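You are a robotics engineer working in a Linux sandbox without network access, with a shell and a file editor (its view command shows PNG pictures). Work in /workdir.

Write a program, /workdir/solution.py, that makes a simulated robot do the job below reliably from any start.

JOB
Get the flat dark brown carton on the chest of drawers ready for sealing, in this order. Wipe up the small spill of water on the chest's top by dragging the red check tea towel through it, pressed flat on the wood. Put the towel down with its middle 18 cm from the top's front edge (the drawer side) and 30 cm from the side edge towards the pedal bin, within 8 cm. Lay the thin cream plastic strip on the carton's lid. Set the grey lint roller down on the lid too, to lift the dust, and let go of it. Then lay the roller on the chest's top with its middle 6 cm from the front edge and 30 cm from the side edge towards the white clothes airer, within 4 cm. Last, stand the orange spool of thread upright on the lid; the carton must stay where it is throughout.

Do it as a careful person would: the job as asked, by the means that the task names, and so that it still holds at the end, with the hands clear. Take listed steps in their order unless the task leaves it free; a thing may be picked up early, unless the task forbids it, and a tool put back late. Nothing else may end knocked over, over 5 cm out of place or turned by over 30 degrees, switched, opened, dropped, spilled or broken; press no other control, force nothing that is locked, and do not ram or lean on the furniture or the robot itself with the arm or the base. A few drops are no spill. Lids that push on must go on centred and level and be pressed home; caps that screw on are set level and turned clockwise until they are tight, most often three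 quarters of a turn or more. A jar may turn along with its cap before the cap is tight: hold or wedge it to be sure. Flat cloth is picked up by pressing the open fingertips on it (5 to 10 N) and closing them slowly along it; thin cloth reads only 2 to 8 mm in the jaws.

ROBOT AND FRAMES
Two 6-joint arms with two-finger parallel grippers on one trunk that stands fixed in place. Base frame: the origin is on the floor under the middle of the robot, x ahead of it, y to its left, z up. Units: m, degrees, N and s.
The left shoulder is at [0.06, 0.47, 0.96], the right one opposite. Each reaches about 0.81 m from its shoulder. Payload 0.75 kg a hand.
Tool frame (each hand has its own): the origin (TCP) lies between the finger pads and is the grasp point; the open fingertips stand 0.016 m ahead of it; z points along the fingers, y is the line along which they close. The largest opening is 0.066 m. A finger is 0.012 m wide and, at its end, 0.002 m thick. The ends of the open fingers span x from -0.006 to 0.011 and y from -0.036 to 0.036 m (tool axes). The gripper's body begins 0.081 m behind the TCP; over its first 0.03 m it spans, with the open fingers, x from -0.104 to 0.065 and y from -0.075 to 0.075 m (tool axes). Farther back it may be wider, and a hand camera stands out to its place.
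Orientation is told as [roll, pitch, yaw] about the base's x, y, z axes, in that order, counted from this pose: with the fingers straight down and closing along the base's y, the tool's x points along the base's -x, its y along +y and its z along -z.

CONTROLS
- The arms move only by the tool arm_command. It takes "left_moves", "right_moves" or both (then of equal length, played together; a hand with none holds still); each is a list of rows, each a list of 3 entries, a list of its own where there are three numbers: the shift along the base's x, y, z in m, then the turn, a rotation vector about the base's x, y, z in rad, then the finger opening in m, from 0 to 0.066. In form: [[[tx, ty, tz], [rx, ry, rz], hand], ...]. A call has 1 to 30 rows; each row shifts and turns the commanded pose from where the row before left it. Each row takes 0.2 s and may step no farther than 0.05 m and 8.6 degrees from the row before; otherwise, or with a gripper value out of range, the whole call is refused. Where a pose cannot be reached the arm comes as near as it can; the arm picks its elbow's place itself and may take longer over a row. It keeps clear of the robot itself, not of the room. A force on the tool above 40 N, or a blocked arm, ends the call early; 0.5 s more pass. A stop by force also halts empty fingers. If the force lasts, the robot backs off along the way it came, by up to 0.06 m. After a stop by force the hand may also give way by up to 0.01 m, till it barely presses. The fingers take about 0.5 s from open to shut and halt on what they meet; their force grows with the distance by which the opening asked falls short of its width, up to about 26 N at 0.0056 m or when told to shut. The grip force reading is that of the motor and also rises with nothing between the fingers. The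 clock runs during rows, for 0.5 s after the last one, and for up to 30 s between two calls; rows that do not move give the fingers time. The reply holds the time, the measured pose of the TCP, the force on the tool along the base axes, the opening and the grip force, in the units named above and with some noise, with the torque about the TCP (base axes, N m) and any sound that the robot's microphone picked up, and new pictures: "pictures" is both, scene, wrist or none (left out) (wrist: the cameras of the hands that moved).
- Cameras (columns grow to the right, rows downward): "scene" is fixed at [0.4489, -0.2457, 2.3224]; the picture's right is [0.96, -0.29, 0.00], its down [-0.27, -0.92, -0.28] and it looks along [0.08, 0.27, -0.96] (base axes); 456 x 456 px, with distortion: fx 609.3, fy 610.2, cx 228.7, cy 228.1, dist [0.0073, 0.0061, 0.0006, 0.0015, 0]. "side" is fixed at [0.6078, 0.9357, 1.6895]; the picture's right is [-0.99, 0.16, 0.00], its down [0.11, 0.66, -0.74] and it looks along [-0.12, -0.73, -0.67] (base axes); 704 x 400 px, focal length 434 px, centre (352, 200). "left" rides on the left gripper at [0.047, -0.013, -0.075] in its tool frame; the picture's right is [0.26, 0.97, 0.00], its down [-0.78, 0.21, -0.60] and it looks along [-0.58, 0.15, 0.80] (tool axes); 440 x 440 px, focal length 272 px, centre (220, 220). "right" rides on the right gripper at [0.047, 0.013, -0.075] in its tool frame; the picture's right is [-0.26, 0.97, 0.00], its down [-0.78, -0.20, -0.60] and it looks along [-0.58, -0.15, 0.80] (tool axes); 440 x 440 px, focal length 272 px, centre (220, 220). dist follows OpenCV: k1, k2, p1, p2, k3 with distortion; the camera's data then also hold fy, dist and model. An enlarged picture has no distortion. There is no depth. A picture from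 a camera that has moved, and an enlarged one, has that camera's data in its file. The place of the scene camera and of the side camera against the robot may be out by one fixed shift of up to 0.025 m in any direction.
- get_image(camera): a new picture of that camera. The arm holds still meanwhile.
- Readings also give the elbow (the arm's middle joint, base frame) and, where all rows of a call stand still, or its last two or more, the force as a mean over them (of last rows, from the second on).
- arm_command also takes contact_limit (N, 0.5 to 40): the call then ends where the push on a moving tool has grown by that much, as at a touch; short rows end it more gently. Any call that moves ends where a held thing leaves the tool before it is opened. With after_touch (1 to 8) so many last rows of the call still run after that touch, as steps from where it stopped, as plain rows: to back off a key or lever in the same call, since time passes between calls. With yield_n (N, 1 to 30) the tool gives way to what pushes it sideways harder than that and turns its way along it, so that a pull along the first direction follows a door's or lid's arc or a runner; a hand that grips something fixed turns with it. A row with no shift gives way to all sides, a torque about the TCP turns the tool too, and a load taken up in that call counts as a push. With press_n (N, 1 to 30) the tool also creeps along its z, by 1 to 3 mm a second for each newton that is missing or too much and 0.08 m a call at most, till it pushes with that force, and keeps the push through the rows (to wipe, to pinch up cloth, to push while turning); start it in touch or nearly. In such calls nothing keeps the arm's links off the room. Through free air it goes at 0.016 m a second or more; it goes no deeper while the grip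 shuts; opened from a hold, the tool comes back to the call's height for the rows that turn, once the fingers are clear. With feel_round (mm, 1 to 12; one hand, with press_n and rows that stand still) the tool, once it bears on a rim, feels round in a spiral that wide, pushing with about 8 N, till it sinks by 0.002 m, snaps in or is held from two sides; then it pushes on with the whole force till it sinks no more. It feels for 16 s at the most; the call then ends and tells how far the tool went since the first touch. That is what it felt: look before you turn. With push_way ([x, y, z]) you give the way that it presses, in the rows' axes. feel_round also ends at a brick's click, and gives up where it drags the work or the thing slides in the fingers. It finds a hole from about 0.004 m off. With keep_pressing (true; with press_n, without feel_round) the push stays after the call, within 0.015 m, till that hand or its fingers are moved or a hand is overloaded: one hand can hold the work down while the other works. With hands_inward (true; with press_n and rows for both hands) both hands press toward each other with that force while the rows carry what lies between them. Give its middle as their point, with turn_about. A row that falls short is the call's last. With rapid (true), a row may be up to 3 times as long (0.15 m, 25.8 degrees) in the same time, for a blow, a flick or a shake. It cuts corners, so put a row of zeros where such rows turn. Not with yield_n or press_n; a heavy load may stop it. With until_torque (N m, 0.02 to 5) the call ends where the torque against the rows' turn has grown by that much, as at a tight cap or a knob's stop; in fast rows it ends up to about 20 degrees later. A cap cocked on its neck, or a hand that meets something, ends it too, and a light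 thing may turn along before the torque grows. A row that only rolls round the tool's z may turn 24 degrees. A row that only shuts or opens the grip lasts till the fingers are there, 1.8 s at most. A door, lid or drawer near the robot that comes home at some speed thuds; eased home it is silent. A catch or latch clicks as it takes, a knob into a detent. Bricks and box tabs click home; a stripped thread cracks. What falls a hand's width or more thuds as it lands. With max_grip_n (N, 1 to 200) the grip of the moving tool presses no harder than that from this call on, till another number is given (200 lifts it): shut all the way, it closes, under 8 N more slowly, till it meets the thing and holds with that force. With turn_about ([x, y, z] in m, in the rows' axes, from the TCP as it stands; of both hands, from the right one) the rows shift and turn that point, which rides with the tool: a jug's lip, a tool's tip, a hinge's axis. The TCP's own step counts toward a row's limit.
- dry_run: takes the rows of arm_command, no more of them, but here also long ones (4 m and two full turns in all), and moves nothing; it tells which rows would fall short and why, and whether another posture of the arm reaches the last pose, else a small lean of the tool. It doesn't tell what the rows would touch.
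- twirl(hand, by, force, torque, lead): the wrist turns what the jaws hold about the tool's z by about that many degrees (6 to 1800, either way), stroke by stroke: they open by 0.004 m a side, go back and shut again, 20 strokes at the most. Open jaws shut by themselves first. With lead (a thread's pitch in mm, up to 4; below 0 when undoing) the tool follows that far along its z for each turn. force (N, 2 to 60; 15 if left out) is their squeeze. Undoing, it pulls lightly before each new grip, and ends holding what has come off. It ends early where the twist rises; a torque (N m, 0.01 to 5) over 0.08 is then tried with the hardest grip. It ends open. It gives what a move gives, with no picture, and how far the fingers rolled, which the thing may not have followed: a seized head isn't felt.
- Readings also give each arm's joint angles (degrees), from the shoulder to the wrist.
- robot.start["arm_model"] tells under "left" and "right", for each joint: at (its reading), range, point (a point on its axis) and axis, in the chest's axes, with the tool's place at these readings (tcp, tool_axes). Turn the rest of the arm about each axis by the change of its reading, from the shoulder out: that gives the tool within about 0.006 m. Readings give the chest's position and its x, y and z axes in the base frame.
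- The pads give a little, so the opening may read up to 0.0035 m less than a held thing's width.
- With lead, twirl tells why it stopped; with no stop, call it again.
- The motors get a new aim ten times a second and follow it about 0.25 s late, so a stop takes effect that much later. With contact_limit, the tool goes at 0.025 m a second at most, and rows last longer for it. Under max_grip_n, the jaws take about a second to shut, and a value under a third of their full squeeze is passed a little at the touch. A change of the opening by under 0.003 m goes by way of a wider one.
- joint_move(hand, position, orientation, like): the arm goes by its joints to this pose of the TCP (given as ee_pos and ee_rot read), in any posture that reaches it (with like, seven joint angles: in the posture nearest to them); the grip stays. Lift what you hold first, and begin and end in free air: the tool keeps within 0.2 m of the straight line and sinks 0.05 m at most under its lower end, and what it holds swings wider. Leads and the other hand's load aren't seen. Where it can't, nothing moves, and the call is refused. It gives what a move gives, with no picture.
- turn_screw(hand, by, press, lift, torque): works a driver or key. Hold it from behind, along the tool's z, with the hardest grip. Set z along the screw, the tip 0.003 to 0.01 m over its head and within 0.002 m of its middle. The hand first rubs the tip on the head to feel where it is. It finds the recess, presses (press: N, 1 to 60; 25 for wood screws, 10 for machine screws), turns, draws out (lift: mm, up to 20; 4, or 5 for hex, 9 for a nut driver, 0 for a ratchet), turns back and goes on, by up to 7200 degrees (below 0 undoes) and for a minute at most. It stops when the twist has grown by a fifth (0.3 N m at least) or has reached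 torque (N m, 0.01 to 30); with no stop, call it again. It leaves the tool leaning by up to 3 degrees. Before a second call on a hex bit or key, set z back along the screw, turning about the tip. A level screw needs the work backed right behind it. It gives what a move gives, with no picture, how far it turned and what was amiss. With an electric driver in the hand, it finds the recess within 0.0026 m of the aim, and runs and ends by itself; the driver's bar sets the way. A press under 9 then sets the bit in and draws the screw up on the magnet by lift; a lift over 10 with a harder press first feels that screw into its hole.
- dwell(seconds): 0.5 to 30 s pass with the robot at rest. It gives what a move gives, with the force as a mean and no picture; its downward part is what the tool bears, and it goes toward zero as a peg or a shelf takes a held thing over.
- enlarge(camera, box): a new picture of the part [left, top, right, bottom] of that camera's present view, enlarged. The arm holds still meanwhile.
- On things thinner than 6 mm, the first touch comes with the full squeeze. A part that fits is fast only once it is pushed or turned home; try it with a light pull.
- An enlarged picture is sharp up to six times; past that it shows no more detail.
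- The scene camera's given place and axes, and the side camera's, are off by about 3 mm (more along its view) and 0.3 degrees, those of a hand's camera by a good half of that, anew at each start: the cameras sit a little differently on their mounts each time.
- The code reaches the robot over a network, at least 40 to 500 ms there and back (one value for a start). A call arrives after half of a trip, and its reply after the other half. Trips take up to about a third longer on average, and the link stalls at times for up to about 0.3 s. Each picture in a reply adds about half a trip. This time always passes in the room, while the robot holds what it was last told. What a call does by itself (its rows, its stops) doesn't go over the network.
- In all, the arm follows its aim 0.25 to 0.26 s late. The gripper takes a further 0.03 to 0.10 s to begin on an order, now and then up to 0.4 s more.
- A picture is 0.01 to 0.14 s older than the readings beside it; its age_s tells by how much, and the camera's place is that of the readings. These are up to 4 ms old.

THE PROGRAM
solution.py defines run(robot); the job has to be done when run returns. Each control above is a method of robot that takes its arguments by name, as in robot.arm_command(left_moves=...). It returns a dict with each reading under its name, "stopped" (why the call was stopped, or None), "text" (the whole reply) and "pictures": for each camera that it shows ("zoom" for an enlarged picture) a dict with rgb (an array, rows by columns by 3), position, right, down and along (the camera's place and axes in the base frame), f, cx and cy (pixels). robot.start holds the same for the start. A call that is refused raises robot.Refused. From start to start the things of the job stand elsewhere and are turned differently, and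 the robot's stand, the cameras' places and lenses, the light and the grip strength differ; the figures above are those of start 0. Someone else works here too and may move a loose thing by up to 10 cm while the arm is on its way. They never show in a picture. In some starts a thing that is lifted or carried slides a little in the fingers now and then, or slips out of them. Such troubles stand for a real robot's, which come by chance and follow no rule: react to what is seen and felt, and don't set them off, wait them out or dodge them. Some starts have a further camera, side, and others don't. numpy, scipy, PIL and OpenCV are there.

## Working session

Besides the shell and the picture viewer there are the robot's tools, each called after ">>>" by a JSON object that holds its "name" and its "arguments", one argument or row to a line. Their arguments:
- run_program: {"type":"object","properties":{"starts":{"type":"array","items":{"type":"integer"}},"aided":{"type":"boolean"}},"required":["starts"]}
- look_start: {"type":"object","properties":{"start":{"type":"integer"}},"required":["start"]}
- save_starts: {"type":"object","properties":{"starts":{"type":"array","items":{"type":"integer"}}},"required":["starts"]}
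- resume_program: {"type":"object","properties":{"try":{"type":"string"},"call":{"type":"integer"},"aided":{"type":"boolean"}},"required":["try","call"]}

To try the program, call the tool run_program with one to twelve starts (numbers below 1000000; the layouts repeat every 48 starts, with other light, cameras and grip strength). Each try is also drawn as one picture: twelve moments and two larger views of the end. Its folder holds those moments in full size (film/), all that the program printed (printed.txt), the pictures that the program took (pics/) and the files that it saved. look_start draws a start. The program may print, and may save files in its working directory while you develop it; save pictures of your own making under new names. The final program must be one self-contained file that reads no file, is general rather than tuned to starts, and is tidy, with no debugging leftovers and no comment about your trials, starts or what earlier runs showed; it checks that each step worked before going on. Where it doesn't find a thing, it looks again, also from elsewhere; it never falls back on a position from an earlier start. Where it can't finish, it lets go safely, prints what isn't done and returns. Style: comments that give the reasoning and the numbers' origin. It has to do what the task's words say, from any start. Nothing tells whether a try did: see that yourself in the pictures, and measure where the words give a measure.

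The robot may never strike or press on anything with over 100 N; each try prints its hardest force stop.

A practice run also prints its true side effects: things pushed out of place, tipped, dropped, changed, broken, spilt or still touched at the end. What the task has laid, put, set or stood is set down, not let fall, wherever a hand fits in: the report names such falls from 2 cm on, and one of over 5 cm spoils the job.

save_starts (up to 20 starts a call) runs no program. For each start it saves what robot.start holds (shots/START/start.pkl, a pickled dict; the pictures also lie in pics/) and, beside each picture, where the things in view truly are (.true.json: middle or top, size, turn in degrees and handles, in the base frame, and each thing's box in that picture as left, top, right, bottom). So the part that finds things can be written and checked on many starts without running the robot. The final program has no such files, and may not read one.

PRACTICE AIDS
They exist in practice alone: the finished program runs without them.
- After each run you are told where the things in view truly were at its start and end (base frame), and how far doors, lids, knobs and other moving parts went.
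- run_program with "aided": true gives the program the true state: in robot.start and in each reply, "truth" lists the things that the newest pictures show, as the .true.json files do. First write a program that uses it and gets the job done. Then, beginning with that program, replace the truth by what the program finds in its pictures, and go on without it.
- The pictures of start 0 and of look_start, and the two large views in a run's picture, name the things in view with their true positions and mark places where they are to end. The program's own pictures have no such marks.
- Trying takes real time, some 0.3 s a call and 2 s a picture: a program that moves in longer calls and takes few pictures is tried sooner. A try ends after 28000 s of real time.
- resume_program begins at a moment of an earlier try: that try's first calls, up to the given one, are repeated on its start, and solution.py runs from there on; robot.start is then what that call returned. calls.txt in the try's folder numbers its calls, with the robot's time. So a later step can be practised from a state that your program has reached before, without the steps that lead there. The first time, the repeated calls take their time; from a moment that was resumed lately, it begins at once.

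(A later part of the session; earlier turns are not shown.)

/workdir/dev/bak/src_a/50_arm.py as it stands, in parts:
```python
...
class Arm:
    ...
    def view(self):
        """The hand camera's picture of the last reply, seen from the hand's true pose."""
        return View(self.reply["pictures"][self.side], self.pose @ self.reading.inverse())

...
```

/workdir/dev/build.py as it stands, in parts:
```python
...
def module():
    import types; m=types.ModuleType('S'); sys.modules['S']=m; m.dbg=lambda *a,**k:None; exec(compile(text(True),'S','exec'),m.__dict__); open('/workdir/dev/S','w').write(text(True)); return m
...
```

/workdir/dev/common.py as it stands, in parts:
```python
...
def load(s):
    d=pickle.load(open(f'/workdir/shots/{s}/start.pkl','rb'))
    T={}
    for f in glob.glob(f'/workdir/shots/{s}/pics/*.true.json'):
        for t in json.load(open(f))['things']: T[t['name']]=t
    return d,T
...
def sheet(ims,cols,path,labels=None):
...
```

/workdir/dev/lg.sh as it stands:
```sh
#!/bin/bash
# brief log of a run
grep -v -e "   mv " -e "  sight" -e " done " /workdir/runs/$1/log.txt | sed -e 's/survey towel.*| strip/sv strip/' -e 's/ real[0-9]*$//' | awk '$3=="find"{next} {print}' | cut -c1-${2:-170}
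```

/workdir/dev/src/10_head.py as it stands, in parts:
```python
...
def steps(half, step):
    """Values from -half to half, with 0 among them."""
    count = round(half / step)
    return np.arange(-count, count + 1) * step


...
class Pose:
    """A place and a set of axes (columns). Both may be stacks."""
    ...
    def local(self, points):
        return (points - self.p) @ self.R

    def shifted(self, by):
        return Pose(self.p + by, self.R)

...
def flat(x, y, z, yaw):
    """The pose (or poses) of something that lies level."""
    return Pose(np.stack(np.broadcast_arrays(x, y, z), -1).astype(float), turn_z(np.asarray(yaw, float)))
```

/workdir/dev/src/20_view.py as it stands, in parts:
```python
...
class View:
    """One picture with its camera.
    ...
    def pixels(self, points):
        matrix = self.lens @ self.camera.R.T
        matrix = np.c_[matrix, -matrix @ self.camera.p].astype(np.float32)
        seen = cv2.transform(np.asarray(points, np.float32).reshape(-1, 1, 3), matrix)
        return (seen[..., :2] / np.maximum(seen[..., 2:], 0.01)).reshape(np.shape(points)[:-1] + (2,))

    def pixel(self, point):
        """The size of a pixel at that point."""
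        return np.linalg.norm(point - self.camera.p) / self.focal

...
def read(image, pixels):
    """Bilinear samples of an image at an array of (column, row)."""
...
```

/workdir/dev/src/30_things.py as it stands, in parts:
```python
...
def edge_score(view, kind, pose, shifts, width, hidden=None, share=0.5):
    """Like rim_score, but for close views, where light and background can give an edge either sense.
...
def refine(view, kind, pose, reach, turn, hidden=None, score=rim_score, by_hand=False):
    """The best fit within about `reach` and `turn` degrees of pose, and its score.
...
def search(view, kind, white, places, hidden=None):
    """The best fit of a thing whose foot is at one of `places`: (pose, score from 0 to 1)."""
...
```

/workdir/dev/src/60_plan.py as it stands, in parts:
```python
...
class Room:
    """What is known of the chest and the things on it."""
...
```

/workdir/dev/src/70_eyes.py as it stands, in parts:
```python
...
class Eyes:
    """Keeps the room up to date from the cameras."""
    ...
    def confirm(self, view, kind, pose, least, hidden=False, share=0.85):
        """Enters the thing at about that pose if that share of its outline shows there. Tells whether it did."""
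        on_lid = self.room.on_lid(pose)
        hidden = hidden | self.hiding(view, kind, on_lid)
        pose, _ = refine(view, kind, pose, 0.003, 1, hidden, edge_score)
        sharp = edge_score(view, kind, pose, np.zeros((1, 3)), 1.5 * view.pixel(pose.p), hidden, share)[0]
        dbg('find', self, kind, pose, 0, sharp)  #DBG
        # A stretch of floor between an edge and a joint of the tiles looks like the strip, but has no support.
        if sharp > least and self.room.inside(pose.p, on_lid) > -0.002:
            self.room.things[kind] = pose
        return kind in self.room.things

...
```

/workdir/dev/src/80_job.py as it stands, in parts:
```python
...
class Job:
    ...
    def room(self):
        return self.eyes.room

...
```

View /workdir/v/t.png

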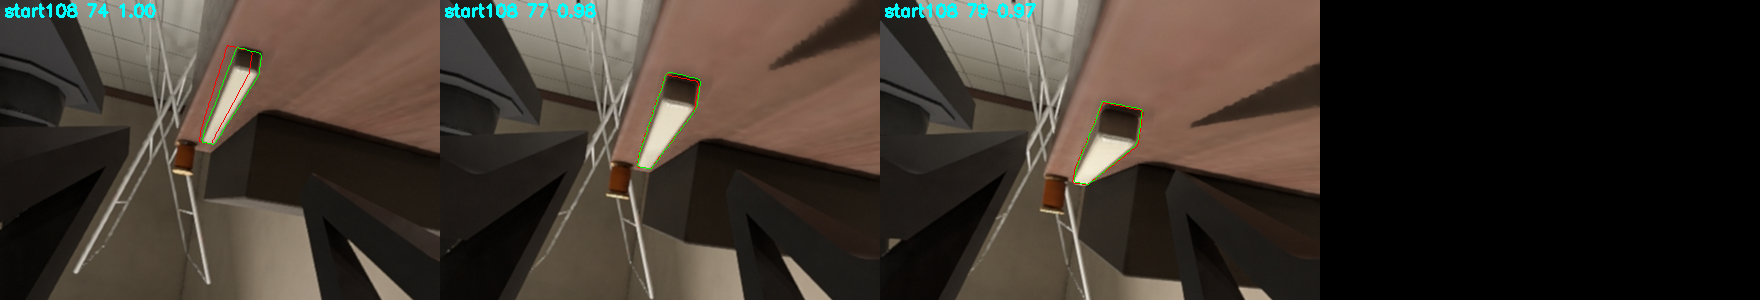

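```bash
cd /workdir/dev; cat carries.py; python carries.py 029 2>&1 | cut -c1-170 | head -70; for s in 113 121; do echo == $s; ./lg.sh 029_start$s 200 | awk '/plan strip/{p=1} p' | grep -v -e "  over " -e "  down " -e hover | head -40; done; grep -m3 -B3 CARTON /workdir/runs/029_start113/log.txt | cut -c1-170
```

```text
import re,glob,sys
for f in sorted(g for p in sys.argv[1:] for g in glob.glob(f'/workdir/runs/{p}_*/log.txt')):
    L=open(f).read().splitlines(); on=False
    for i,l in enumerate(L):
        if ' plan ' in l: plan=' '.join(x for x in l.split()[3:] if x!='RELAY').split(' >')[0]
        if '  closed' in l: on=True; seq=[]; m=re.search(r'IN\[(.*?)\]t(\d+)',L[i-1]); seq.append(m.group(0)[2:] if m else '?'); gap=l.split()[3]
        elif on and ' mv ' in l:
            m=re.search(r'IN\[(.*?)\]t(\d+)',l); 
            if m: seq.append(m.group(0)[2:])
        elif on and ('down off' in l or 'LOST' in l):
            on=False; print(f.split('/')[3].replace('start',''),plan,gap,seq[0],seq[-1],f'LOST@{len(seq)-1}' if 'LOST' in l else '')
029_102 strip right c27 g34 x-70 t32 l12 r0.47/0.59 0.0138 [-47 4 43]t4 [-47 2 43]t9 
029_102 roller left c37 g65 x60 t46 l8 r0.45/0.54 0.0497 [-45 -2 45]t0 [-45 -1 45]t1 
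029_102 roller right c32 g65 x64 t54 l24 r0.57/0.52 0.0509 [-35 1 47]t1 [-33 1 50]t2 
029_102 roller right c15 g65 x65 t46 l24 r0.52/0.51 0.0511 [-46 1 43]t1 [-46 3 43]t2 
029_102 spool right c6 g62 x4 t40 l0 r0.42/0.54 0.021 [7 -1 -2]t0 [9 -0 -3]t0 
029_104 strip left c20 g54 x67 t30 l0 r0.54/0.54 0.0131 [54 7 44]t0 [46 5 39]t0 
029_104 strip right c6 g54 x-34 t45 l4 r0.55/0.50 0.0133 [-7 -3 30]t3 [-8 -2 29]t3 
029_104 roller left c15 g66 x20 t26 l8 r0.44/0.51 0.0495 [16 -3 -7]t2 [23 -6 -12]t1 
029_104 roller right c13 g65 x16 t38 l24 r0.55/0.50 0.0508 [25 -3 -6]t10 [25 -1 -6]t10 
029_104 roller right c5 g66 x34 t34 l16 r0.52/0.54 0.0508 [35 -1 -20]t18 [36 1 -19]t18 
029_104 spool right c1 g62 x4 t30 l0 r0.33/0.48 0.0218 [0 -2 3]t0 [0 -1 4]t1 
029_106 strip left c7 g42 x54 t45 l4 r0.41/0.53 0.0131 [-25 -2 49]t3 [-20 -4 45]t4 
029_106 roller left c10 g65 x17 t34 l16 r0.39/0.52 0.0506 [21 -0 -7]t0 [25 -2 -5]t0 
029_106 roller left c3 g66 x19 t34 l16 r0.52/0.41 0.0503 [23 -2 -8]t0 [22 -1 -9]t0 
029_106 spool left c5 g62 x4 t40 l0 r0.53/0.52 0.0204 [14 -3 -2]t0 [9 -5 -1]t1 
029_107 strip right c20 g28 x-44 t19 l12 r0.48/0.57 0.0133 [-38 -1 22]t13 [-44 -1 22]t13 
029_107 roller right c28 g66 x65 t54 l24 r0.58/0.47 0.0508 [-43 5 53]t0 [-44 -0 59]t1 
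029_107 roller right c11 g65 x22 t28 l24 r0.53/0.52 0.0499 [-26 -2 7]t0 [-24 -1 5]t1 
029_107 spool right c2 g62 x4 t30 l0 r0.35/0.49 0.021 [-4 0 4]t0 [-4 2 2]t0 
029_108 strip left c24 g54 x75 t55 l4 r0.43/0.58 0.0129 [-37 -6 70]t4 [73 -10 114]t2 LOST@2
029_110 strip left c23 g54 x75 t55 l4 r0.45/0.59 0.0131 [-28 -8 66]t0 [-28 -9 63]t2 
029_110 roller left c30 g66 x64 t54 l24 r0.42/0.56 0.0507 [40 2 59]t0 [39 7 56]t1 
029_110 roller right c13 g65 x16 t42 l24 r0.52/0.55 0.051 [-21 -4 -3]t18 [-21 -4 -5]t18 
029_110 spool right c3 g62 x4 t40 l0 r0.37/0.51 0.0214 [6 3 3]t1 [5 2 3]t1 
029_113 strip left c33 g34 x67 t26 l8 r0.55/0.42 0.0132 [-48 -2 41]t6 [-49 2 41]t6 
029_113 strip right c57 g34 x-48 t28 l12 r0.59/0.52 0.0138 [8 -4 23]t0 [6 -3 24]t6 
029_113 strip right c33 g54 x-33 t40 l0 r0.50/0.50 0.013 [-9 2 30]t0 [-11 0 28]t1 
029_113 roller left c30 g65 x36 t22 l16 r0.45/0.53 0.0506 [-37 5 14]t0 [-36 -0 16]t1 
029_113 roller right c22 g65 x60 t50 l0 r0.55/0.51 0.0506 [-37 3 45]t1 [-36 1 46]t2 
029_113 roller right c15 g65 x61 t43 l16 r0.55/0.48 0.0504 [-43 2 40]t1 [-44 5 40]t0 
029_113 spool right c5 g62 x4 t40 l0 r0.39/0.54 0.0209 [9 2 -2]t0 [10 1 -1]t1 
029_117 strip right c22 g34 x-68 t28 l12 r0.43/0.57 0.0137 [-55 -2 46]t1 [-54 -4 47]t6 
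029_117 roller left c35 g66 x50 t52 l16 r0.41/0.59 0.051 [34 -2 45]t0 [34 -1 47]t1 
029_117 roller right c14 g65 x16 t42 l24 r0.53/0.55 0.0512 [-24 2 -8]t0 [-24 6 -3]t3 
029_117 spool right c3 g62 x4 t40 l0 r0.36/0.50 0.0216 [3 -6 -0]t0 [2 -9 1]t1 
029_121 strip right c17 g28 x-48 t28 l12 r0.43/0.55 0.0131 [36 -4 29]t8 [33 0 29]t10 
029_121 roller left c13 g66 x51 t25 l16 r0.38/0.51 0.0493 [-51 4 22]t1 [-51 -2 22]t1 
029_121 roller right c11 g66 x19 t34 l16 r0.55/0.49 0.0506 [21 1 -10]t0 [24 1 -10]t1 
029_121 roller right c4 g66 x19 t29 l16 r0.50/0.53 0.0504 [24 1 -8]t1 [22 1 -9]t1 
029_121 spool right c2 g62 x4 t30 l0 r0.34/0.49 0.021 [5 1 -1]t0 [5 -1 -1]t0 
029_122 strip right c14 g34 x-67 t21 l8 r0.42/0.55 0.0134 [-52 -1 39]t1 [-50 0 38]t4 
029_122 roller left c17 g66 x35 t17 l8 r0.38/0.49 0.0484 [-33 4 8]t0 [-33 1 7]t0 
029_122 roller right c14 g65 x16 t38 l24 r0.55/0.47 0.0511 [23 -2 0]t3 [23 -1 -1]t7 
029_122 roller right c7 g66 x19 t29 l16 r0.50/0.54 0.0504 [23 0 -9]t0 [22 0 -7]t0 
029_122 spool right c3 g62 x4 t20 l0 r0.46/0.51 0.0199 [6 0 -0]t1 [7 0 1]t1 
029_127 strip right c29 g42 x-34 t41 l12 r0.40/0.59 0.0133 [-11 2 31]t4 [-12 1 30]t8 
029_127 roller left c28 g66 x35 t5 l0 r0.45/0.46 0.0496 [34 -3 -2]t0 [36 3 -2]t1 
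029_127 roller left c30 g66 x60 t50 l8 r0.40/0.57 0.0498 [-45 -2 49]t0 [-41 -2 51]t0 
029_127 roller left c13 g66 x60 t55 l0 r0.56/0.49 0.0507 [-37 1 54]t1 [-38 -0 54]t2 
029_127 spool right c4 g62 x4 t30 l0 r0.40/0.54 0.0212 [1 1 1]t0 [1 1 1]t0 
029_131 strip left c18 g42 x50 t35 l4 r0.50/0.54 0.0129 [34 5 38]t4 [29 -0 34]t5 
029_131 strip right c10 g54 x-73 t50 l4 r0.55/0.52 0.0132 [-33 -6 61]t2 [-32 -7 57]t3 
029_131 roller left c27 g65 x51 t25 l16 r0.42/0.52 0.0506 [47 -3 17]t0 [41 -1 24]t1 
029_131 roller right c23 g66 x60 t55 l0 r0.56/0.48 0.0505 [-33 -7 49]t0 [-33 -6 47]t0 
029_131 roller right c15 g65 x61 t47 l16 r0.51/0.54 0.0506 [-38 -6 43]t2 [-37 -6 46]t2 
029_131 spool right c3 g62 x4 t40 l0 r0.41/0.52 0.0222 [3 -5 4]t0 [4 -5 1]t4 
== 113
 53 113.5 plan strip left RELAY c33 g34 x67 t26 l8 r0.55/0.42 >[30 20 6] y90
 64 165.4   at off(tool) [-1 3 -2] [39 -210 6]y-93.0 t0
 66 168.8   closed 0.0132 [41 -211 7]y-94.0 t6
 85 195.0 sv strip [33 22 6]y-91.0 t0 | roller [50 232 26]y112.0 t0 | spool [39 -345 21]y-79.0 t0
 85 195.0 again lay the strip on the lid
 85 195.0 plan strip right  c24 g42 x-76 t51 l12 r0.55/0.58 >[340 -275 81] y45
 91 219.6 HITCH the strip is not where it was
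 97 225.7 sv strip [46 -72 6]y-91.0 t0 | roller [50 232 26]y112.0 t0 | spool [39 -345 21]y-79.0 t0
 97 225.7 again lay the strip on the lid
 97 225.7 plan strip right  c57 g34 x-48 t28 l12 r0.59/0.52 >[115 -261 81] y75
106 256.5   at off(tool) [1 -1 2] [46 -72 6]y-91.0 t0
108 260.1   closed 0.0138 [45 -72 6]y-91.0 t0
128 289.5 sv strip [106 -288 81]y-104.0 t0 | roller [50 232 26]y112.0 t0 | spool [39 -345 21]y-79.0 t0
128 289.5 again lay the strip on the lid
128 289.5 plan strip right  c33 g54 x-33 t40 l0 r0.50/0.50 >[160 -291 81] y30
138 333.2   at off(tool) [-1 -1 -1] [108 -284 81]y-105.0 t0
140 336.7   closed 0.013 [109 -281 81]y-105.0 t0
156 358.1 sv strip [156 -289 81]y-150.0 t0 | roller [50 232 26]y112.0 t0 | spool [39 -345 21]y-79.0 t0
156 358.1 plan roller left RELAY c30 g65 x36 t22 l16 r0.45/0.53 >[90 -20 25] y-135
166 393.9   at off(tool) [-1 -1 -2] [50 232 26]y112.0 t0
168 397.3   closed 0.0506 [51 232 26]y112.0 t0
186 425.3 sv strip [156 -289 81]y-150.0 t0 | roller [93 -17 26]y-135.0 t0 | spool [39 -345 21]y-79.0 t0
186 425.3 again set the roller on the lid
186 425.3 plan roller right  c22 g65 x60 t50 l0 r0.55/0.51 >[184 -196 101] y-150
195 451.2   at off(tool) [2 -0 -0] [93 -17 26]y-135.0 t0
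197 454.6   closed 0.0506 [94 -18 26]y-135.0 t1
215 478.6 sv strip [156 -289 81]y-150.0 t0 | roller [181 -195 101]y-150.0 t0 | spool [39 -345 21]y-79.0 t0
215 478.6 plan roller right  c15 g65 x61 t43 l16 r0.55/0.48 >[50 -100 25] y-110
224 497.9   at off(tool) [0 0 0] [181 -195 101]y-150.0 t0
226 501.6   closed 0.0504 [182 -195 101]y-150.0 t1
246 528.8 sv strip [156 -289 81]y-150.0 t0 | roller [46 -97 26]y-109.0 t0 | spool [39 -345 21]y-79.0 t0
246 528.8 plan spool right  c5 g62 x4 t40 l0 r0.39/0.54 >[123 -225 97] y30
255 549.4   at off(tool) [0 0 0] [39 -345 21]y-79.0 t0
257 552.9   closed 0.0209 [39 -346 22]y-79.0 t0
274 575.4 sv strip [156 -289 81]y-150.0 t0 | roller [46 -97 26]y-109.0 t0 | spool [120 -229 96]y-53.0 t0
274 575.4 end real1187 cpu157
== 121
 72 156.4 plan strip right  c22 g28 x-8 t28 l12 r0.42/0.57 >[220 -288 81] y47
 79 196.5 HITCH the strip is not where it was
 85 204.8 sv strip [29 -190 6]y90.0 t0 | roller [61 226 26]y105.0 t0 | spool [12 -381 21]y108.0 t0
 85 204.8 again lay the strip on the lid
 85 204.8 plan strip right  c17 g28 x-48 t28 l12 r0.43/0.55 >[235 -291 81] y47
 94 254.1   at off(tool) [-1 1 0] [29 -190 6]y90.0 t0
 96 257.5   closed 0.0131 [29 -189 7]y90.0 t8
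113 284.9 sv strip [235 -292 81]y47.0 t0 | roller [61 226 26]y105.0 t0 | spool [12 -381 21]y108.0 t0
113 284.9 plan roller left RELAY c13 g66 x51 t25 l16 r0.38/0.51 >[50 -40 25] y90
122 318.1   at off(tool) [0 -0 -2] [61 226 26]y105.0 t0
124 321.4   closed 0.0493 [61 226 26]y105.0 t1
142 345.9 sv strip [235 -292 81]y47.0 t0 | roller [49 -45 26]y90.0 t0 | spool [12 -381 21]y108.0 t0
142 345.9 again set the roller on the lid
142 345.9 plan roller right  c11 g66 x19 t34 l16 r0.55/0.49 >[122 -311 101] y47
151 372.6   at off(tool) [1 -0 0] [49 -45 26]y90.0 t0
153 376.3   closed 0.0506 [49 -45 26]y90.0 t0
170 399.4 sv strip [235 -292 81]y47.0 t0 | roller [121 -316 101]y46.0 t0 | spool [12 -381 21]y108.0 t0
170 399.4 plan roller right  c4 g66 x19 t29 l16 r0.50/0.53 >[55 -105 25] y80
179 419.9   at off(tool) [0 -1 -1] [121 -316 101]y46.0 t0
181 423.4   closed 0.0504 [122 -317 101]y47.0 t1
198 447.0 sv strip [235 -292 81]y47.0 t0 | roller [54 -107 26]y80.0 t0 | spool [12 -381 21]y108.0 t0
198 447.0 plan spool right  c2 g62 x4 t30 l0 r0.34/0.49 >[126 -297 97] y2
207 467.7   at off(tool) [0 1 0] [12 -381 21]y108.0 t0
209 471.5   closed 0.021 [11 -379 22]y108.0 t0
227 495.8 sv strip [235 -292 81]y47.0 t0 | roller [54 -107 26]y80.0 t0 | spool [124 -296 96]y111.0 t0
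227 495.8 end real1123 cpu128
134 327.0   hover strip 45 0.93 (+0.05@21) moved [0 -2 1] err[3 -3 0] -1deg tilt0
135 329.5     mv r 3 [96 -333 109] e[-2 1 -1] 0.3d F [1, 0, 6] g 0.054 r0.501   IN[-17 2 51]t0y-104 
136 329.5   hover strip 18 0.88 (+0.08@11) moved [4 11 0] err[7 8 0] -1deg tilt0
137 332.0     mv r 3 [104 -314 98] e[-1 -3 1] 0.6d F [-13, -10, 1] g 0.0534 r0.507   IN[-11 4 31]t0y-105 CARTON2 
138 333.2     mv r 1 [105 -312 98] e[1 -0 2] 0.5d F [-14, -11, 2] g 0.054 r0.509   IN[-10 5 30]t0y-105 CARTON4 
138 333.2   at off(tool) [-1 -1 -1] [108 -284 81]y-105.0 t0
139 335.6     mv r 5 [103 -307 98]  F [-12, -5, 2] g 0.013 r0.510   IN[-10 2 30]t0y-105 CARTON9 
```

```bash
cd /workdir/dev; awk '$1>=86 && $1<=140' /workdir/runs/029_start113/log.txt | grep -v -e "find roller" -e "find spool" | cut -c1-165; ls /workdir/runs/029_start113
```

```text
 86 213.0     mv r 9 [-13 -217 182] e[-4 -6 5] 0.6d F [-2, -1, 3] g 0.066 r0.489    
 87 215.4     mv r 7 [14 -120 77] e[1 -4 -7] 0.7d F [-11, -14, -2] g 0.066 r0.513    
 88 215.4   hover strip 90 0.99  moved [7 5 1] err[6 6 1] -1deg tilt0
 89 217.9     mv r 3 [21 -98 75] e[0 2 -0] 0.6d F [-10, -14, -1] g 0.0424 r0.527   IN[-24 7 137]t0y-91 
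 90 219.6     mv r 3 [27 -81 54] e[1 -1 0] 0.3d F [-13, -16, -3] g 0.0424 r0.538   IN[12 -3 63]t0y-91 
 91 219.6   hover strip 45 0.37 (+0.21@100) moved [0 0 0] err[-7 100 1] -1deg tilt0
 91 219.6 HITCH the strip is not where it was
 92 222.8     mv r 7 [-3 -205 172] e[3 10 -15] 1.4d F [11, 12, 1] g 0.0424 r0.497    
 93 225.7     mv r 9 [-296 -340 216] e[2 1 16] 1.8d F [2, 12, 7] g 0.0661 r0.493    
 97 225.7   find strip 0.00/0.81 err[-0 27 0] -0deg tilt0
 97 225.7 survey towel [241 124] true [235 117 1]y t carton err[1 -0 0] 0deg tilt0 [250 -260 37]y180.0 t0 | strip [46 -72 6]y-91.0 t0 | roller [50 232 26]y112.0 t0 |
 97 225.7 again lay the strip on the lid
 97 225.7 plan strip right  c57 g34 x-48 t28 l12 r0.59/0.52 >[115 -261 81] y75
 98 245.4     mv r 23 [-2 -173 177] e[-8 -7 -0] 2.2d F [-14, -17, -11] g 0.0661 r0.588    
 99 247.3     mv r 4 [27 -134 104] e[4 -4 1] 0.8d F [-14, -20, -7] g 0.0661 r0.584   IN[16 -3 116]t0y-91 
100 247.3   hover strip 90 0.96  moved [2 2 0] err[1 28 0] 1deg tilt0
101 249.9     mv r 3 [30 -123 88] e[0 0 -2] 0.5d F [-13, -19, -6] g 0.0339 r0.585   IN[11 -2 97]t0y-91 
102 251.6     mv r 3 [35 -112 63] e[0 -2 1] 0.3d F [-13, -17, -3] g 0.0339 r0.586   IN[12 -1 70]t0y-91 
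103 251.6   hover strip 45 0.96 (+0.04@27) moved [1 1 -1] err[2 29 -1] 1deg tilt0
104 254.1     mv r 3 [37 -97 37] e[-3 1 -1] 0.6d F [-16, -22, -5] g 0.0339 r0.590   IN[9 2 40]t0y-91 
105 254.1   hover strip 18 0.95 (+0.03@22) moved [1 -2 1] err[3 27 1] 0deg tilt0
106 256.5     mv r 2 [43 -91 22] e[-1 2 -1] 0.3d F [-16, -22, -4] g 0.0339 r0.593   IN[10 -1 23]t0y-91 
106 256.5   at off(tool) [1 -1 2] [46 -72 6]y-91.0 t0
107 258.9     mv r 5 [44 -89 23]  F [4, 7, 6] g 0.0138 r0.593   IN[8 -4 23]t0y-91 
108 260.1     mv r 1 [45 -89 23]  F [3, 5, 7] g 0.0138 r0.593   IN[8 -4 23]t0y-91 
108 260.1   closed 0.0138 [45 -72 6]y-91.0 t0
109 261.7     mv r 3 [43 -92 57] e[-1 1 -2] 0.2d F [-15, -19, -6] g 0.0133 r0.603   IN[7 -3 24]t4y-91 
110 263.7     mv r 5 [17 -129 117] e[5 5 -21] 1.8d F [19, 24, 8] g 0.0133 r0.594   IN[8 -3 23]t4y-91 
111 264.9     mv r 1 [13 -134 138] e[1 1 -0] 0.3d F [19, 26, 12] g 0.0133 r0.593   IN[7 -2 22]t4y-91 
112 267.3     mv r 7 [102 -306 145] e[1 -3 8] 0.3d F [20, 14, 8] g 0.0133 r0.547   IN[6 -3 24]t5y-104 
113 267.3   over IN[5 -2 24]t5y-104 held [33 -1 34]
114 269.4     mv r 2 [102 -307 122] e[1 -4 -0] 0.2d F [21, 11, 5] g 0.0133 r0.534   IN[5 -2 24]t5y-104 
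115 270.6     mv r 1 [99 -303 123] e[-2 -0 0] 0.2d F [8, 4, -1] g 0.0133 r0.534   IN[6 -3 24]t5y-104 
116 272.0     mv r 2 [101 -303 111] e[0 0 5] 0.6d F [15, 10, 6] g 0.0133 r0.527   IN[6 -3 24]t5y-104 
117 273.2     mv r 1 [100 -304 107] e[-1 -1 0] 0.2d F [15, 9, 6] g 0.0133 r0.526   IN[6 -2 24]t5y-104 
118 274.4     mv r 1 [101 -303 100] e[-0 -0 3] 0.4d F [16, 9, 8] g 0.0133 r0.522   IN[6 -3 24]t6y-104 
118 274.4   down off(tool) [1 0 -3] [106 -288 81]y-104.0 t6
119 277.1     mv r 4 [100 -303 99]  F [12, 6, 4] g 0.0216 r0.521   IN[6 -2 23]t0y-104 
120 278.7     mv r 3 [100 -303 108] e[-0 0 -4] 0.0d F [-4, -3, -7] g 0.0216 r0.525   IN[3 -4 31]t0y-104 
121 280.3     mv r 3 [100 -303 115] e[-0 -0 2] 0.2d F [-5, -4, -8] g 0.0335 r0.529   IN[-0 -6 38]t0y-104 
122 282.1     mv r 4 [86 -321 156] e[4 4 -10] 1.0d F [2, 3, -8] g 0.0335 r0.538   IN[1 -5 84]t0y-104 
123 283.5     mv r 2 [77 -333 189] e[0 1 2] 0.2d F [2, 2, -6] g 0.0335 r0.547   IN[-1 -6 120]t0y-104 
124 289.5     mv r 25 [-301 -340 219] e[-3 0 19] 4.4d F [2, 14, 10] g 0.0649 r0.503    
128 289.5   find strip 0.00/0.99 err[-1 0 0] 0deg tilt0
128 289.5 survey towel [241 124] true [235 117 1]y t carton err[1 -0 0] 0deg tilt0 [250 -260 37]y180.0 t0 | strip [106 -288 81]y-104.0 t0 | roller [50 232 26]y112.0 
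128 289.5 again lay the strip on the lid
128 289.5 plan strip right  c33 g54 x-33 t40 l0 r0.50/0.50 >[160 -291 81] y30
129 321.3     mv r 10 [77 -392 177] e[-4 -6 0] 1.2d F [-14, -4, -6] g 0.0649 r0.510   IN[-19 -5 143]t0y-104 
130 322.5     mv r 1 [84 -379 169] e[2 -3 4] 1.0d F [-6, -4, 0] g 0.0649 r0.510   IN[-12 2 128]t0y-104 
131 322.5   hover strip 90 0.94 (+0.06@19) moved [4 -2 -1] err[3 -1 -1] 0deg tilt0
132 325.4     mv r 3 [90 -366 153] e[1 2 -0] 0.5d F [-5, -2, 1] g 0.054 r0.509   IN[-15 4 106]t0y-104 
133 327.0     mv r 3 [93 -349 131] e[-1 -0 1] 0.3d F [1, -1, 8] g 0.054 r0.505   IN[-16 3 79]t0y-104 
134 327.0   hover strip 45 0.93 (+0.05@21) moved [0 -2 1] err[3 -3 0] -1deg tilt0
135 329.5     mv r 3 [96 -333 109] e[-2 1 -1] 0.3d F [1, 0, 6] g 0.054 r0.501   IN[-17 2 51]t0y-104 
136 329.5   hover strip 18 0.88 (+0.08@11) moved [4 11 0] err[7 8 0] -1deg tilt0
137 332.0     mv r 3 [104 -314 98] e[-1 -3 1] 0.6d F [-13, -10, 1] g 0.0534 r0.507   IN[-11 4 31]t0y-105 CARTON2 
138 333.2     mv r 1 [105 -312 98] e[1 -0 2] 0.5d F [-14, -11, 2] g 0.054 r0.509   IN[-10 5 30]t0y-105 CARTON4 
138 333.2   at off(tool) [-1 -1 -1] [108 -284 81]y-105.0 t0
139 335.6     mv r 5 [103 -307 98]  F [-12, -5, 2] g 0.013 r0.510   IN[-10 2 30]t0y-105 CARTON9 
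140 336.7     mv r 1 [104 -307 98]  F [-10, -5, 2] g 0.013 r0.510   IN[-9 2 30]t0y-105 CARTON9 
140 336.7   closed 0.013 [109 -281 81]y-105.0 t0
calls.txt
film.png
log.txt
printed.txt
solution.py
```

View /workdir/runs/029_start113/film.png

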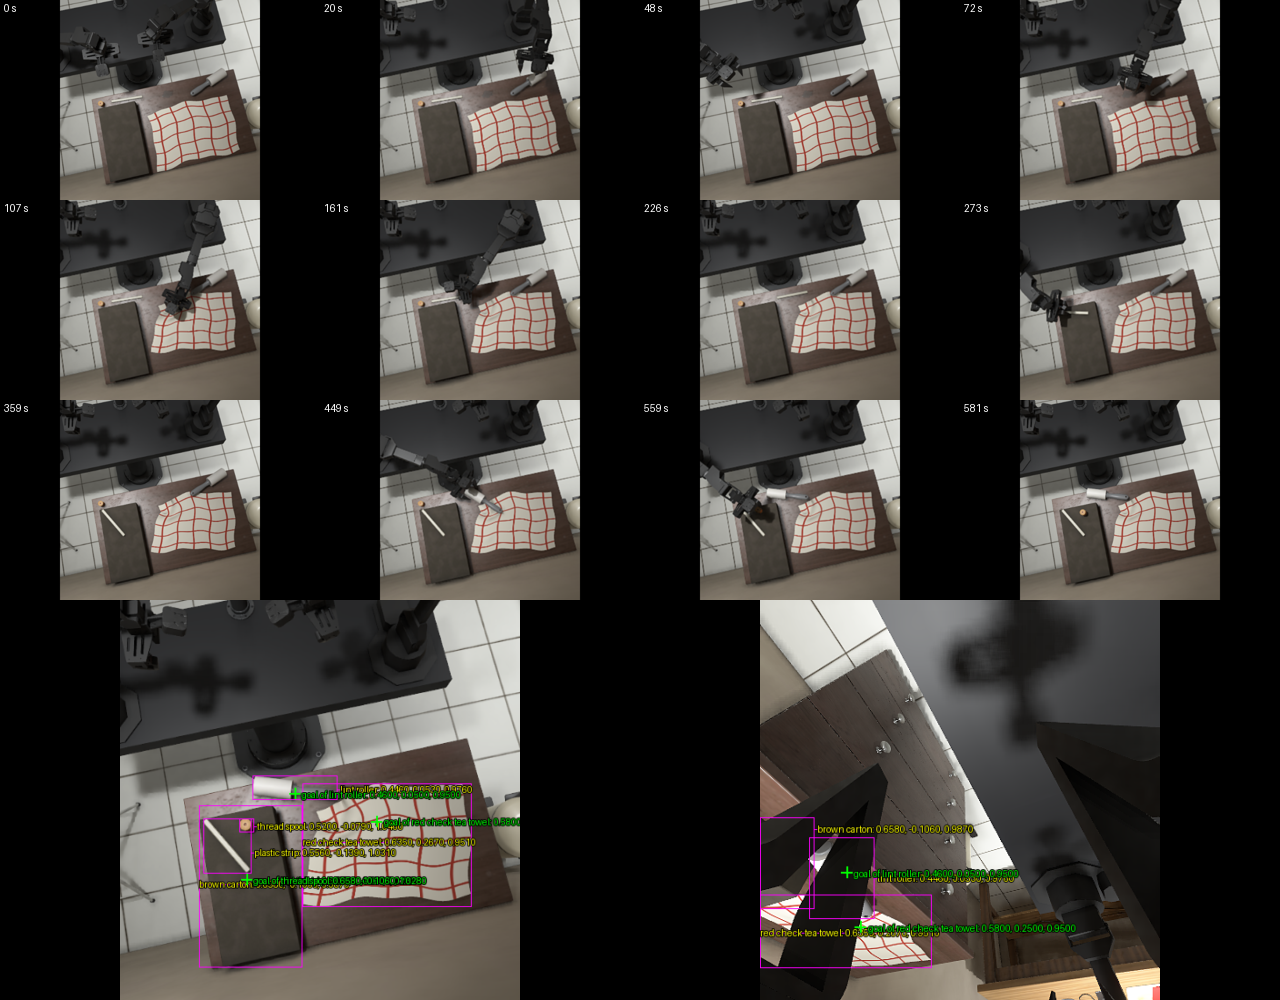

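```bash
cd /workdir/dev; python - <<'EOF'
import glob,re,numpy as np
n=0
for f in sorted(glob.glob('/workdir/runs/02[789]_*/log.txt')+glob.glob('/workdir/runs/015_*/log.txt')):
    for l in open(f):
        m=re.search(r'find (\w+) [\d.]+/([\d.]+) err\[(.*?)\]',l)
        if m:
            n+=1; e=np.array(m.group(3).split(),float); k=m.group(1); s=float(m.group(2))
            if np.linalg.norm(e)>(9 if k!='roller' else 13) or s<{'strip':.88,'roller':.76,'spool':.78}[k]: print(f.split('/')[3],l.strip()[:90])
print(n)
EOF
sed -n 1,200p fake.py | head -70
```

```text
015_start19 49  82.7   find spool 0.00/0.68 err[-0 -2 0] tilt0
015_start19 98 161.8   find spool 0.00/0.67 err[-0 -2 0] tilt0
015_start19 126 208.4   find spool 0.00/0.68 err[-0 -2 0] tilt0
015_start19 155 248.0   find spool 0.00/0.68 err[-0 -2 0] tilt0
015_start3 158 280.1   find spool 0.00/0.76 err[-1 4 0] tilt0
015_start31 5   5.6   find spool 0.00/0.76 err[2 3 0] tilt0
015_start31 48  75.0   find spool 0.00/0.75 err[2 3 0] tilt0
015_start31 106 190.6   find spool 0.00/0.75 err[2 3 0] tilt0
015_start31 136 239.6   find spool 0.00/0.77 err[2 3 0] tilt0
015_start31 166 278.1   find spool 0.00/0.73 err[2 3 0] tilt0
015_start5 124 206.8   find strip 0.00/0.86 err[4 3 0] -0deg tilt0
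015_start5 152 243.5   find strip 0.00/0.87 err[4 3 0] -1deg tilt0
027_start23 53  84.3   find strip 0.00/0.88 err[1 10 0] -0deg tilt0
027_start30 99 168.6   find spool 0.00/0.76 err[-1 2 0] tilt0
027_start32 5   6.5   find spool 0.00/0.78 err[4 14 0] tilt0
027_start32 6   6.5   find strip 0.00/0.95 err[4 13 0] -0deg tilt0
027_start32 31  52.2   find spool 0.00/0.80 err[3 13 0] tilt0
027_start32 32  52.2   find strip 0.00/0.96 err[4 12 0] 0deg tilt0
027_start32 52 104.7   find spool 0.00/0.81 err[4 14 0] tilt0
027_start32 53 104.7   find strip 0.00/0.95 err[4 12 0] 0deg tilt0
027_start32 70 146.6   find spool 0.00/0.84 err[4 13 0] tilt0
027_start32 71 146.6   find strip 0.00/0.95 err[4 12 0] 0deg tilt0
027_start32 99 224.3   find spool 0.00/0.79 err[4 14 0] tilt0
027_start32 100 224.3   find strip 0.00/0.98 err[3 12 0] 1deg tilt0
027_start32 128 302.0   find spool 0.00/0.76 err[4 14 0] tilt0
027_start32 129 302.0   find strip 0.00/0.98 err[3 12 0] 0deg tilt0
027_start32 157 379.8   find roller 0.00/0.94 err[4 14 -0] -0deg tilt0
027_start32 158 379.8   find spool 0.00/0.81 err[4 14 0] tilt0
027_start32 159 379.8   find strip 0.00/0.99 err[3 12 0] 1deg tilt0
027_start32 188 430.8   find spool 0.00/0.79 err[4 14 0] tilt0
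027_start32 189 430.8   find strip 0.00/0.98 err[3 12 0] 0deg tilt0
027_start32 217 481.7   find spool 0.00/0.80 err[0 12 0] tilt0
027_start32 218 481.7   find strip 0.00/0.98 err[3 12 0] 0deg tilt0
027_start33 5   6.2   find spool 0.00/0.85 err[4 14 0] tilt0
027_start33 6   6.2   find strip 0.00/0.98 err[4 13 0] -1deg tilt0
027_start33 31  49.5   find spool 0.00/0.87 err[4 14 0] tilt0
027_start33 32  49.5   find strip 0.00/0.98 err[4 13 0] -1deg tilt0
027_start33 52 103.0   find spool 0.00/0.84 err[4 14 0] tilt0
027_start33 53 103.0   find strip 0.00/0.98 err[4 12 0] -0deg tilt0
027_start33 69 141.8   find spool 0.00/0.84 err[4 14 0] tilt0
027_start33 70 141.8   find strip 0.00/0.98 err[4 13 0] -1deg tilt0
027_start33 98 217.2   find spool 0.00/0.84 err[4 14 0] tilt0
027_start33 99 217.2   find strip 0.00/0.86 err[2 13 0] 1deg tilt0
027_start33 127 285.5   find spool 0.00/0.88 err[4 14 0] tilt0
027_start33 128 285.5   find strip 0.00/0.86 err[2 13 0] 1deg tilt0
027_start33 154 342.6   find roller 0.00/0.96 err[3 13 -0] -0deg tilt0
027_start33 155 342.6   find spool 0.00/0.86 err[4 14 0] tilt0
027_start33 156 342.6   find strip 0.00/0.91 err[2 13 0] 1deg tilt0
027_start33 183 389.0   find spool 0.00/0.85 err[4 14 0] tilt0
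027_start33 184 389.0   find strip 0.00/0.86 err[3 13 0] 0deg tilt0
027_start33 212 435.6   find spool 0.00/0.71 err[2 12 0] tilt0
027_start33 213 435.6   find spool 0.00/0.77 err[2 13 0] tilt0
027_start33 214 435.6   find strip 0.00/0.84 err[2 13 0] 1deg tilt0
027_start34 31  38.8   find spool 0.00/0.77 err[3 3 0] tilt0
027_start34 53  81.4   find spool 0.00/0.77 err[3 3 0] tilt0
027_start34 219 381.9   find spool 0.00/0.74 err[1 2 0] tilt0
028_start55 6   5.6   find strip 0.00/0.87 err[-0 -2 0] 0deg tilt0
028_start55 72 126.6   find strip 0.00/0.87 err[-0 -1 0] 0deg tilt0
028_start55 100 178.6   find spool 0.00/0.73 err[0 2 0] tilt0
028_start55 130 220.7   find spool 0.00/0.72 err[0 2 0] tilt0
028_start55 159 258.6   find spool 0.00/0.77 err[0 2 0] tilt0
028_start55 188 296.0   find spool 0.00/0.72 err[1 0 0] tilt0
028_start55 189 296.0   find spool 0.00/0.44 err[0 3 -7] tilt0
028_start55 190 296.0   find spool 0.00/0.35 err[265 759 0] tilt0
028_start55 195 296.0   find spool 0.00/0.77 err[0 2 0] tilt0
028_start57 6   5.8   find spool 0.00/0.35 err[2 5 0] tilt0
028_start57 7   5.8   find spool 0.00/0.39 err[1 6 0] tilt0
028_start57 33  45.8   find spool 0.00/0.40 err[2 6 0] tilt0
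028_start57 34  45.8   find spool 0.00/0.34 err[2 5 0] tilt0
028_start57 35  45.8   find spool 0.00/0.40 err[1 6 0] tilt0
028_start57 57  89.9   find spool 0.00/0.34 err[2 5 0] tilt0
028_start57 59  89.9   find spool 0.00/0.40 err[2 6 0] tilt0
028_start57 72 121.2   find spool 0.00/0.35 err[2 5 0] tilt0
028_start57 73 121.2   find spool 0.00/0.39 err[2 6 0] tilt0
028_start57 102 183.7   find spool 0.00/0.34 err[2 5 0] tilt0
028_start57 104 183.7   find spool 0.00/0.35 err[2 5 0] tilt0
028_start57 134 228.5   find spool 0.00/0.34 err[2 5 0] tilt0
028_start57 135 228.5   find spool 0.00/0.40 err[2 6 0] tilt0
028_start57 165 276.1   find spool 0.00/0.34 err[2 5 0] tilt0
028_start57 166 276.1   find spool 0.00/0.40 err[2 6 0] tilt0
028_start57 197 318.7   find spool 0.00/0.40 err[2 6 0] tilt0
028_start57 198 318.7   find spool 0.00/0.35 err[2 5 0] tilt0
028_start57 203 318.7   find spool 0.00/0.35 err[2 5 0] tilt0
028_start57 204 318.7   find spool 0.00/0.39 err[2 6 0] tilt0
028_start57 207 332.8   find spool 0.00/0.59 err[12 11 -7] tilt0
028_start57 210 337.8   find spool 0.00/0.60 err[276 185 -7] tilt0
028_start57 210 337.8   find spool 0.00/0.61 err[115 222 -7] tilt0
028_start57 243 379.0   find spool 0.00/0.70 err[1 5 0] tilt0
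028_start57 244 379.0   find spool 0.00/0.73 err[1 6 0] tilt0
028_start61 31  49.0   find spool 0.00/0.73 err[-0 2 0] tilt0
029_start102 203 324.7   find strip 0.00/0.79 err[-20 -19 0] -0deg tilt0
029_start104 198 357.8   find spool 0.00/0.39 err[392 197 -7] tilt0
029_start104 257 437.0   find roller 0.00/0.74 err[2 4 -1] -0deg tilt18
029_start108 6   5.8   find strip 0.00/0.85 err[-0 5 0] 0deg tilt0
029_start108 32  45.9   find strip 0.00/0.85 err[1 5 0] 2deg tilt0
029_start108 53  89.4   find strip 0.00/0.83 err[1 5 0] 1deg tilt0
029_start108 71 118.5   find strip 0.00/0.87 err[-0 6 0] 1deg tilt0
029_start108 93 174.5   find strip 0.00/0.86 err[0 4 0] 0deg tilt0
029_start108 106 221.5   find strip 0.00/0.80 err[-0 3 0] 0deg tilt0
029_start108 107 221.5   find strip 0.00/0.80 err[-0 5 0] -0deg tilt0
029_start108 108 221.5   find strip 0.00/0.79 err[-0 5 0] 0deg tilt0
029_start108 109 221.5   find strip 0.00/0.77 err[-2 18 0] 0deg tilt0
029_start108 110 221.5   find strip 0.00/0.54 err[237 399 0] 58deg tilt0
029_start108 114 221.5   find strip 0.00/0.80 err[-0 3 0] -0deg tilt0
029_start108 115 221.5   find strip 0.00/0.80 err[-0 5 0] -0deg tilt0
029_start108 116 221.5   find strip 0.00/0.82 err[-0 5 0] -0deg tilt0
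029_start108 130 280.6   find strip 0.00/0.84 err[-1 4 0] -0deg tilt0
029_start110 173 329.9   find spool 0.00/0.73 err[-2 -1 0] tilt0
029_start113 97 225.7   find strip 0.00/0.81 err[-0 27 0] -0deg tilt0
029_start121 196 447.0   find roller 0.00/0.75 err[1 4 -1] -0deg tilt0
029_start121 225 495.8   find roller 0.00/0.74 err[1 4 -1] 0deg tilt0
029_start122 6   5.6   find strip 0.00/0.76 err[-3 14 0] 0deg tilt0
029_start122 55  93.7   find strip 0.00/0.88 err[-5 8 0] -3deg tilt0
029_start122 102 181.4   find spool 0.00/0.77 err[-3 -2 0] tilt0
029_start122 160 276.1   find spool 0.00/0.42 err[211 802 0] tilt0
029_start127 201 324.9   find spool 0.00/0.73 err[-2 0 0] tilt0
1183
"""Stand-in robot for smoke tests: ideal arms, frozen scene; each step is entered once."""
from common import *; import sys,importlib.util,os
from scipy.spatial.transform import Rotation as Rot
os.makedirs('/tmp/fk',exist_ok=True); os.chdir('/tmp/fk'); open('log.txt','w')
sp=importlib.util.spec_from_file_location('solution','/workdir/solution.py'); S=importlib.util.module_from_spec(sp); sys.modules['solution']=S; sp.loader.exec_module(S)
class Fake:
    class Refused(Exception): pass
    def __init__(s,n):
        s.start,T=load(n); s.start['truth']=list(T.values()); s.st=dict(s.start); s.sc=s.start['pictures']['scene']; s.P={}; s.cam={}; s.w=0.026
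        for h in('left','right'):
            s.P[h]=S.Pose(np.array(s.st[h+'_ee_pos']),Rot.from_euler('xyz',s.st[h+'_ee_rot'],degrees=True).as_matrix()@S.DOWN); s.cam[h]=s.P[h].inverse()@S.View(s.start['pictures'][h]).camera
    def render(s,pos,R,f,cx,cy,n,z):
        u,v=np.meshgrid(np.arange(n)+.5,np.arange(n)+.5); d=np.dstack([(u-cx)/f,(v-cy)/f,0*u+1])@R.T
        W=pos+d*((z-pos[2])/np.minimum(d[...,2],-0.01))[...,None]; q=proj(s.sc,W).astype(np.float32)-.5
        return dict(rgb=cv2.remap(s.sc['rgb'],q[...,0],q[...,1],cv2.INTER_CUBIC),position=pos,right=R[:,0],down=R[:,1],along=R[:,2],f=f,cx=cx,cy=cy)
    def get_image(s,camera):
        if camera=='scene': return {'pictures':{camera:s.sc}}
        c=s.P[camera]@s.cam[camera]; return {'pictures':{camera:s.render(c.p,c.R,272,220,220,440,0.955)}}
    def enlarge(s,camera,box):
        c=S.View(s.sc).camera; k=456/(box[2]-box[0]); return {'pictures':{'zoom':s.render(c.p,c.R,s.sc['f']*k,(s.sc['cx']-box[0])*k,(s.sc['cy']-box[1])*k,456,0.95)}}
    def arm_command(s,pictures='none',**kw):
        pics={}
        for h in s.P:
            if h+'_moves' not in kw: continue
            assert 1<=len(kw[h+'_moves'])<=30
            for t,r,g in kw[h+'_moves']:
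                assert np.linalg.norm(t)<=0.05 and np.linalg.norm(r)<=np.radians(8.6) and 0<=g<=0.066,(t,r,g)
                s.P[h]=s.P[h].twisted(np.r_[r,t]); s.st['clock']+=0.2
            s.st['clock']+=0.7
            s.st.update({h+'_ee_pos':s.P[h].p,h+'_ee_rot':Rot.from_matrix(s.P[h].R@S.DOWN).as_euler('xyz',True),h+'_finger_gap':max(g,s.w)})
            c=s.P[h]@s.cam[h]
            if pictures!='none': pics[h]=s.render(c.p,c.R,272,220,220,440,0.96)
        if pictures=='both': pics['scene']=s.sc
        return dict(s.st,pictures=pics,stopped=None)
f=Fake(int(sys.argv[1])); job=S.Job(S.Rec(f)); S.TRIES=9
for k in (S.STRIP,S.ROLLER,S.SPOOL): k.sharp=(0.05,0.05)
import tracemalloc,resource,time
PK={}
def wrap(o,n):
    f=getattr(o,n)
    def g(*a,**k):
        base=tracemalloc.get_traced_memory()[0]; tracemalloc.reset_peak(); t=time.time(); r=f(*a,**k); e=PK.setdefault(n,[0,0,0]); e[0]=max(e[0],(tracemalloc.get_traced_memory()[1]-base)>>20); e[1]=round(e[1]+time.time()-t,1); e[2]+=1; return r
    setattr(o,n,g)
if len(sys.argv)>2:
    tracemalloc.start()
    for n in('find_chest','search','plan_move','with_sequel','plan_drag','plan_look','find_towel','dullness'): wrap(S,n)
    wrap(S.Pattern,'rough'); wrap(S.Pattern,'align'); wrap(S.Eyes,'close_look'); wrap(S.Eyes,'confirm')
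job.prepare()
for step,w in zip(job.steps(),(0.002,0.002,0.014,0.05,0.05,0.02)):
    f.w=w
    try: job.work(step)
    except S.GiveUp as e: print(step.name,e)
print(PK,resource.getrusage(0).ru_maxrss>>10)
```

```bash
cd /workdir/dev; python - <<'EOF'
def sub(f,a,b):
    s=open(f).read(); assert s.count(a)==1,(f,a,s.count(a)); open(f,'w').write(s.replace(a,b))
sub('src/70_eyes.py','''        pose, _ = refine(view, kind, pose, 0.003, 1, hidden, edge_score)
        sharp = edge_score(view, kind, pose, np.zeros((1, 3)), 1.5 * view.pixel(pose.p), hidden, share)[0]
''','''        width = 1.5 * view.pixel(pose.p)
        pose, _ = refine(view, kind, pose, 0.003, 1, hidden, edge_score)
        # Glare has the colour of a pale thing and can draw its fit lengthwise; the faint edges still tell its ends.
        along = np.outer(steps(0.04, 0.002), pose.R[:, 0] * (1, 1, 0))
        scores = edge_score(view, kind, pose, along, width, hidden, share)
        best = np.argmax(scores - 2 * np.linalg.norm(along, axis=1))
        pose, sharp = pose.shifted(along[best]), scores[best]
''')
EOF
cat > t_slide.py <<'EOF'
from common import *; import build,sys,glob; S=build.module()
K={S.STRIP:'plastic strip',S.ROLLER:'lint roller'}
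for f in sorted(glob.glob('/workdir/runs/0[12]*/log.pkl')):
    if f.split('/')[3]<'015' : continue
    log=pickle.load(open(f,'rb')); out=[]
    for i,(name,n,T,r) in enumerate(log):
        if name!='enlarge': continue
        sv=[x[3] for x in log[i:] if x[0]=='survey']
        if not sv: continue
        sv=sv[0]; E=S.Eyes.__new__(S.Eyes); E.room=S.Room(S.Pose(*sv['chest'])); v=S.View(r['pictures']['zoom'],S.Pose(sv['move'],np.eye(3)))
        sh=E.room.chest.p-(np.array(T['chest of drawers top']['top'])-[0.223,0,0]); P=lambda n:S.flat(*(T[n]['centre']+sh),T[n]['yaw']); E.room.carton=P('brown carton')
        for k,nm in K.items():
            t=P(nm)
            if np.abs(v.pixels(t.p)-v.shape[0]/2).max()>70 or v.pixel(t.p)<0.0005 or v.pixel(t.p)>0.001: continue
            t,_=S.refine(v,k,t,0.009,2,None,S.edge_score); res=[]
            for d in(0,-0.025,0.025):
                E.room.things={}; E.confirm(v,k,t.shifted(d*t.R[:,0]),0); res.append(round(1000*t.local(E.room.things[k].p)[0]) if k in E.room.things else None)
            out.append((k.name[0],*res))
    print(f.split('/')[3],len(out),[o for o in out if max(abs(x or 0) for x in o[1:])>4],flush=True)
EOF
timeout 560 python t_slide.py
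```

```text
015_start15 14 []
015_start20 6 []
015_start21 14 []
015_start3 12 []
015_start4 12 []
015_start5 14 []
017_start20 6 []
018_start20 11 []
019_start20 11 [('s', 2, -24, 0)]
020_start20 12 []
021_start20 12 []
022_start20 12 []
027_start24 14 []
028_start61 14 []
029_start107 14 [('r', 0, -5, 0)]
029_start108 21 [('s', -1, -1, 24), ('s', 2, 2, 20), ('s', -2, -3, 18), ('s', 0, 3, 21), ('s', -2, -1, 18), ('s', 1, 0, 18), ('s', 1, 0, 20), ('s', 1, 1, 20), ('s', -1, -1, 11)]
029_start110 14 []
029_start117 14 []
```

```bash
cd /workdir/dev; sed -i 's/scores - 2 \* np.linalg.norm(along, axis=1))/scores - np.linalg.norm(along, axis=1) \/ 2)/' src/70_eyes.py; timeout 560 python t_slide.py | grep -v '\[\]'; python - <<'EOF'
from common import *; import build; S=build.module()
log=pickle.load(open('/workdir/runs/029_start108/log.pkl','rb'))
ims=[r['pictures']['zoom']['rgb'] for name,n,T,r in log if name=='enlarge' and n in(6,93,109,130)]
sheet(ims,4,'../v/t.png')
EOF
```

```text
029_start107 14 [('r', 0, -5, 0)]
029_start108 21 [('s', 2, 3, 21), ('s', 1, 1, 20)]
```

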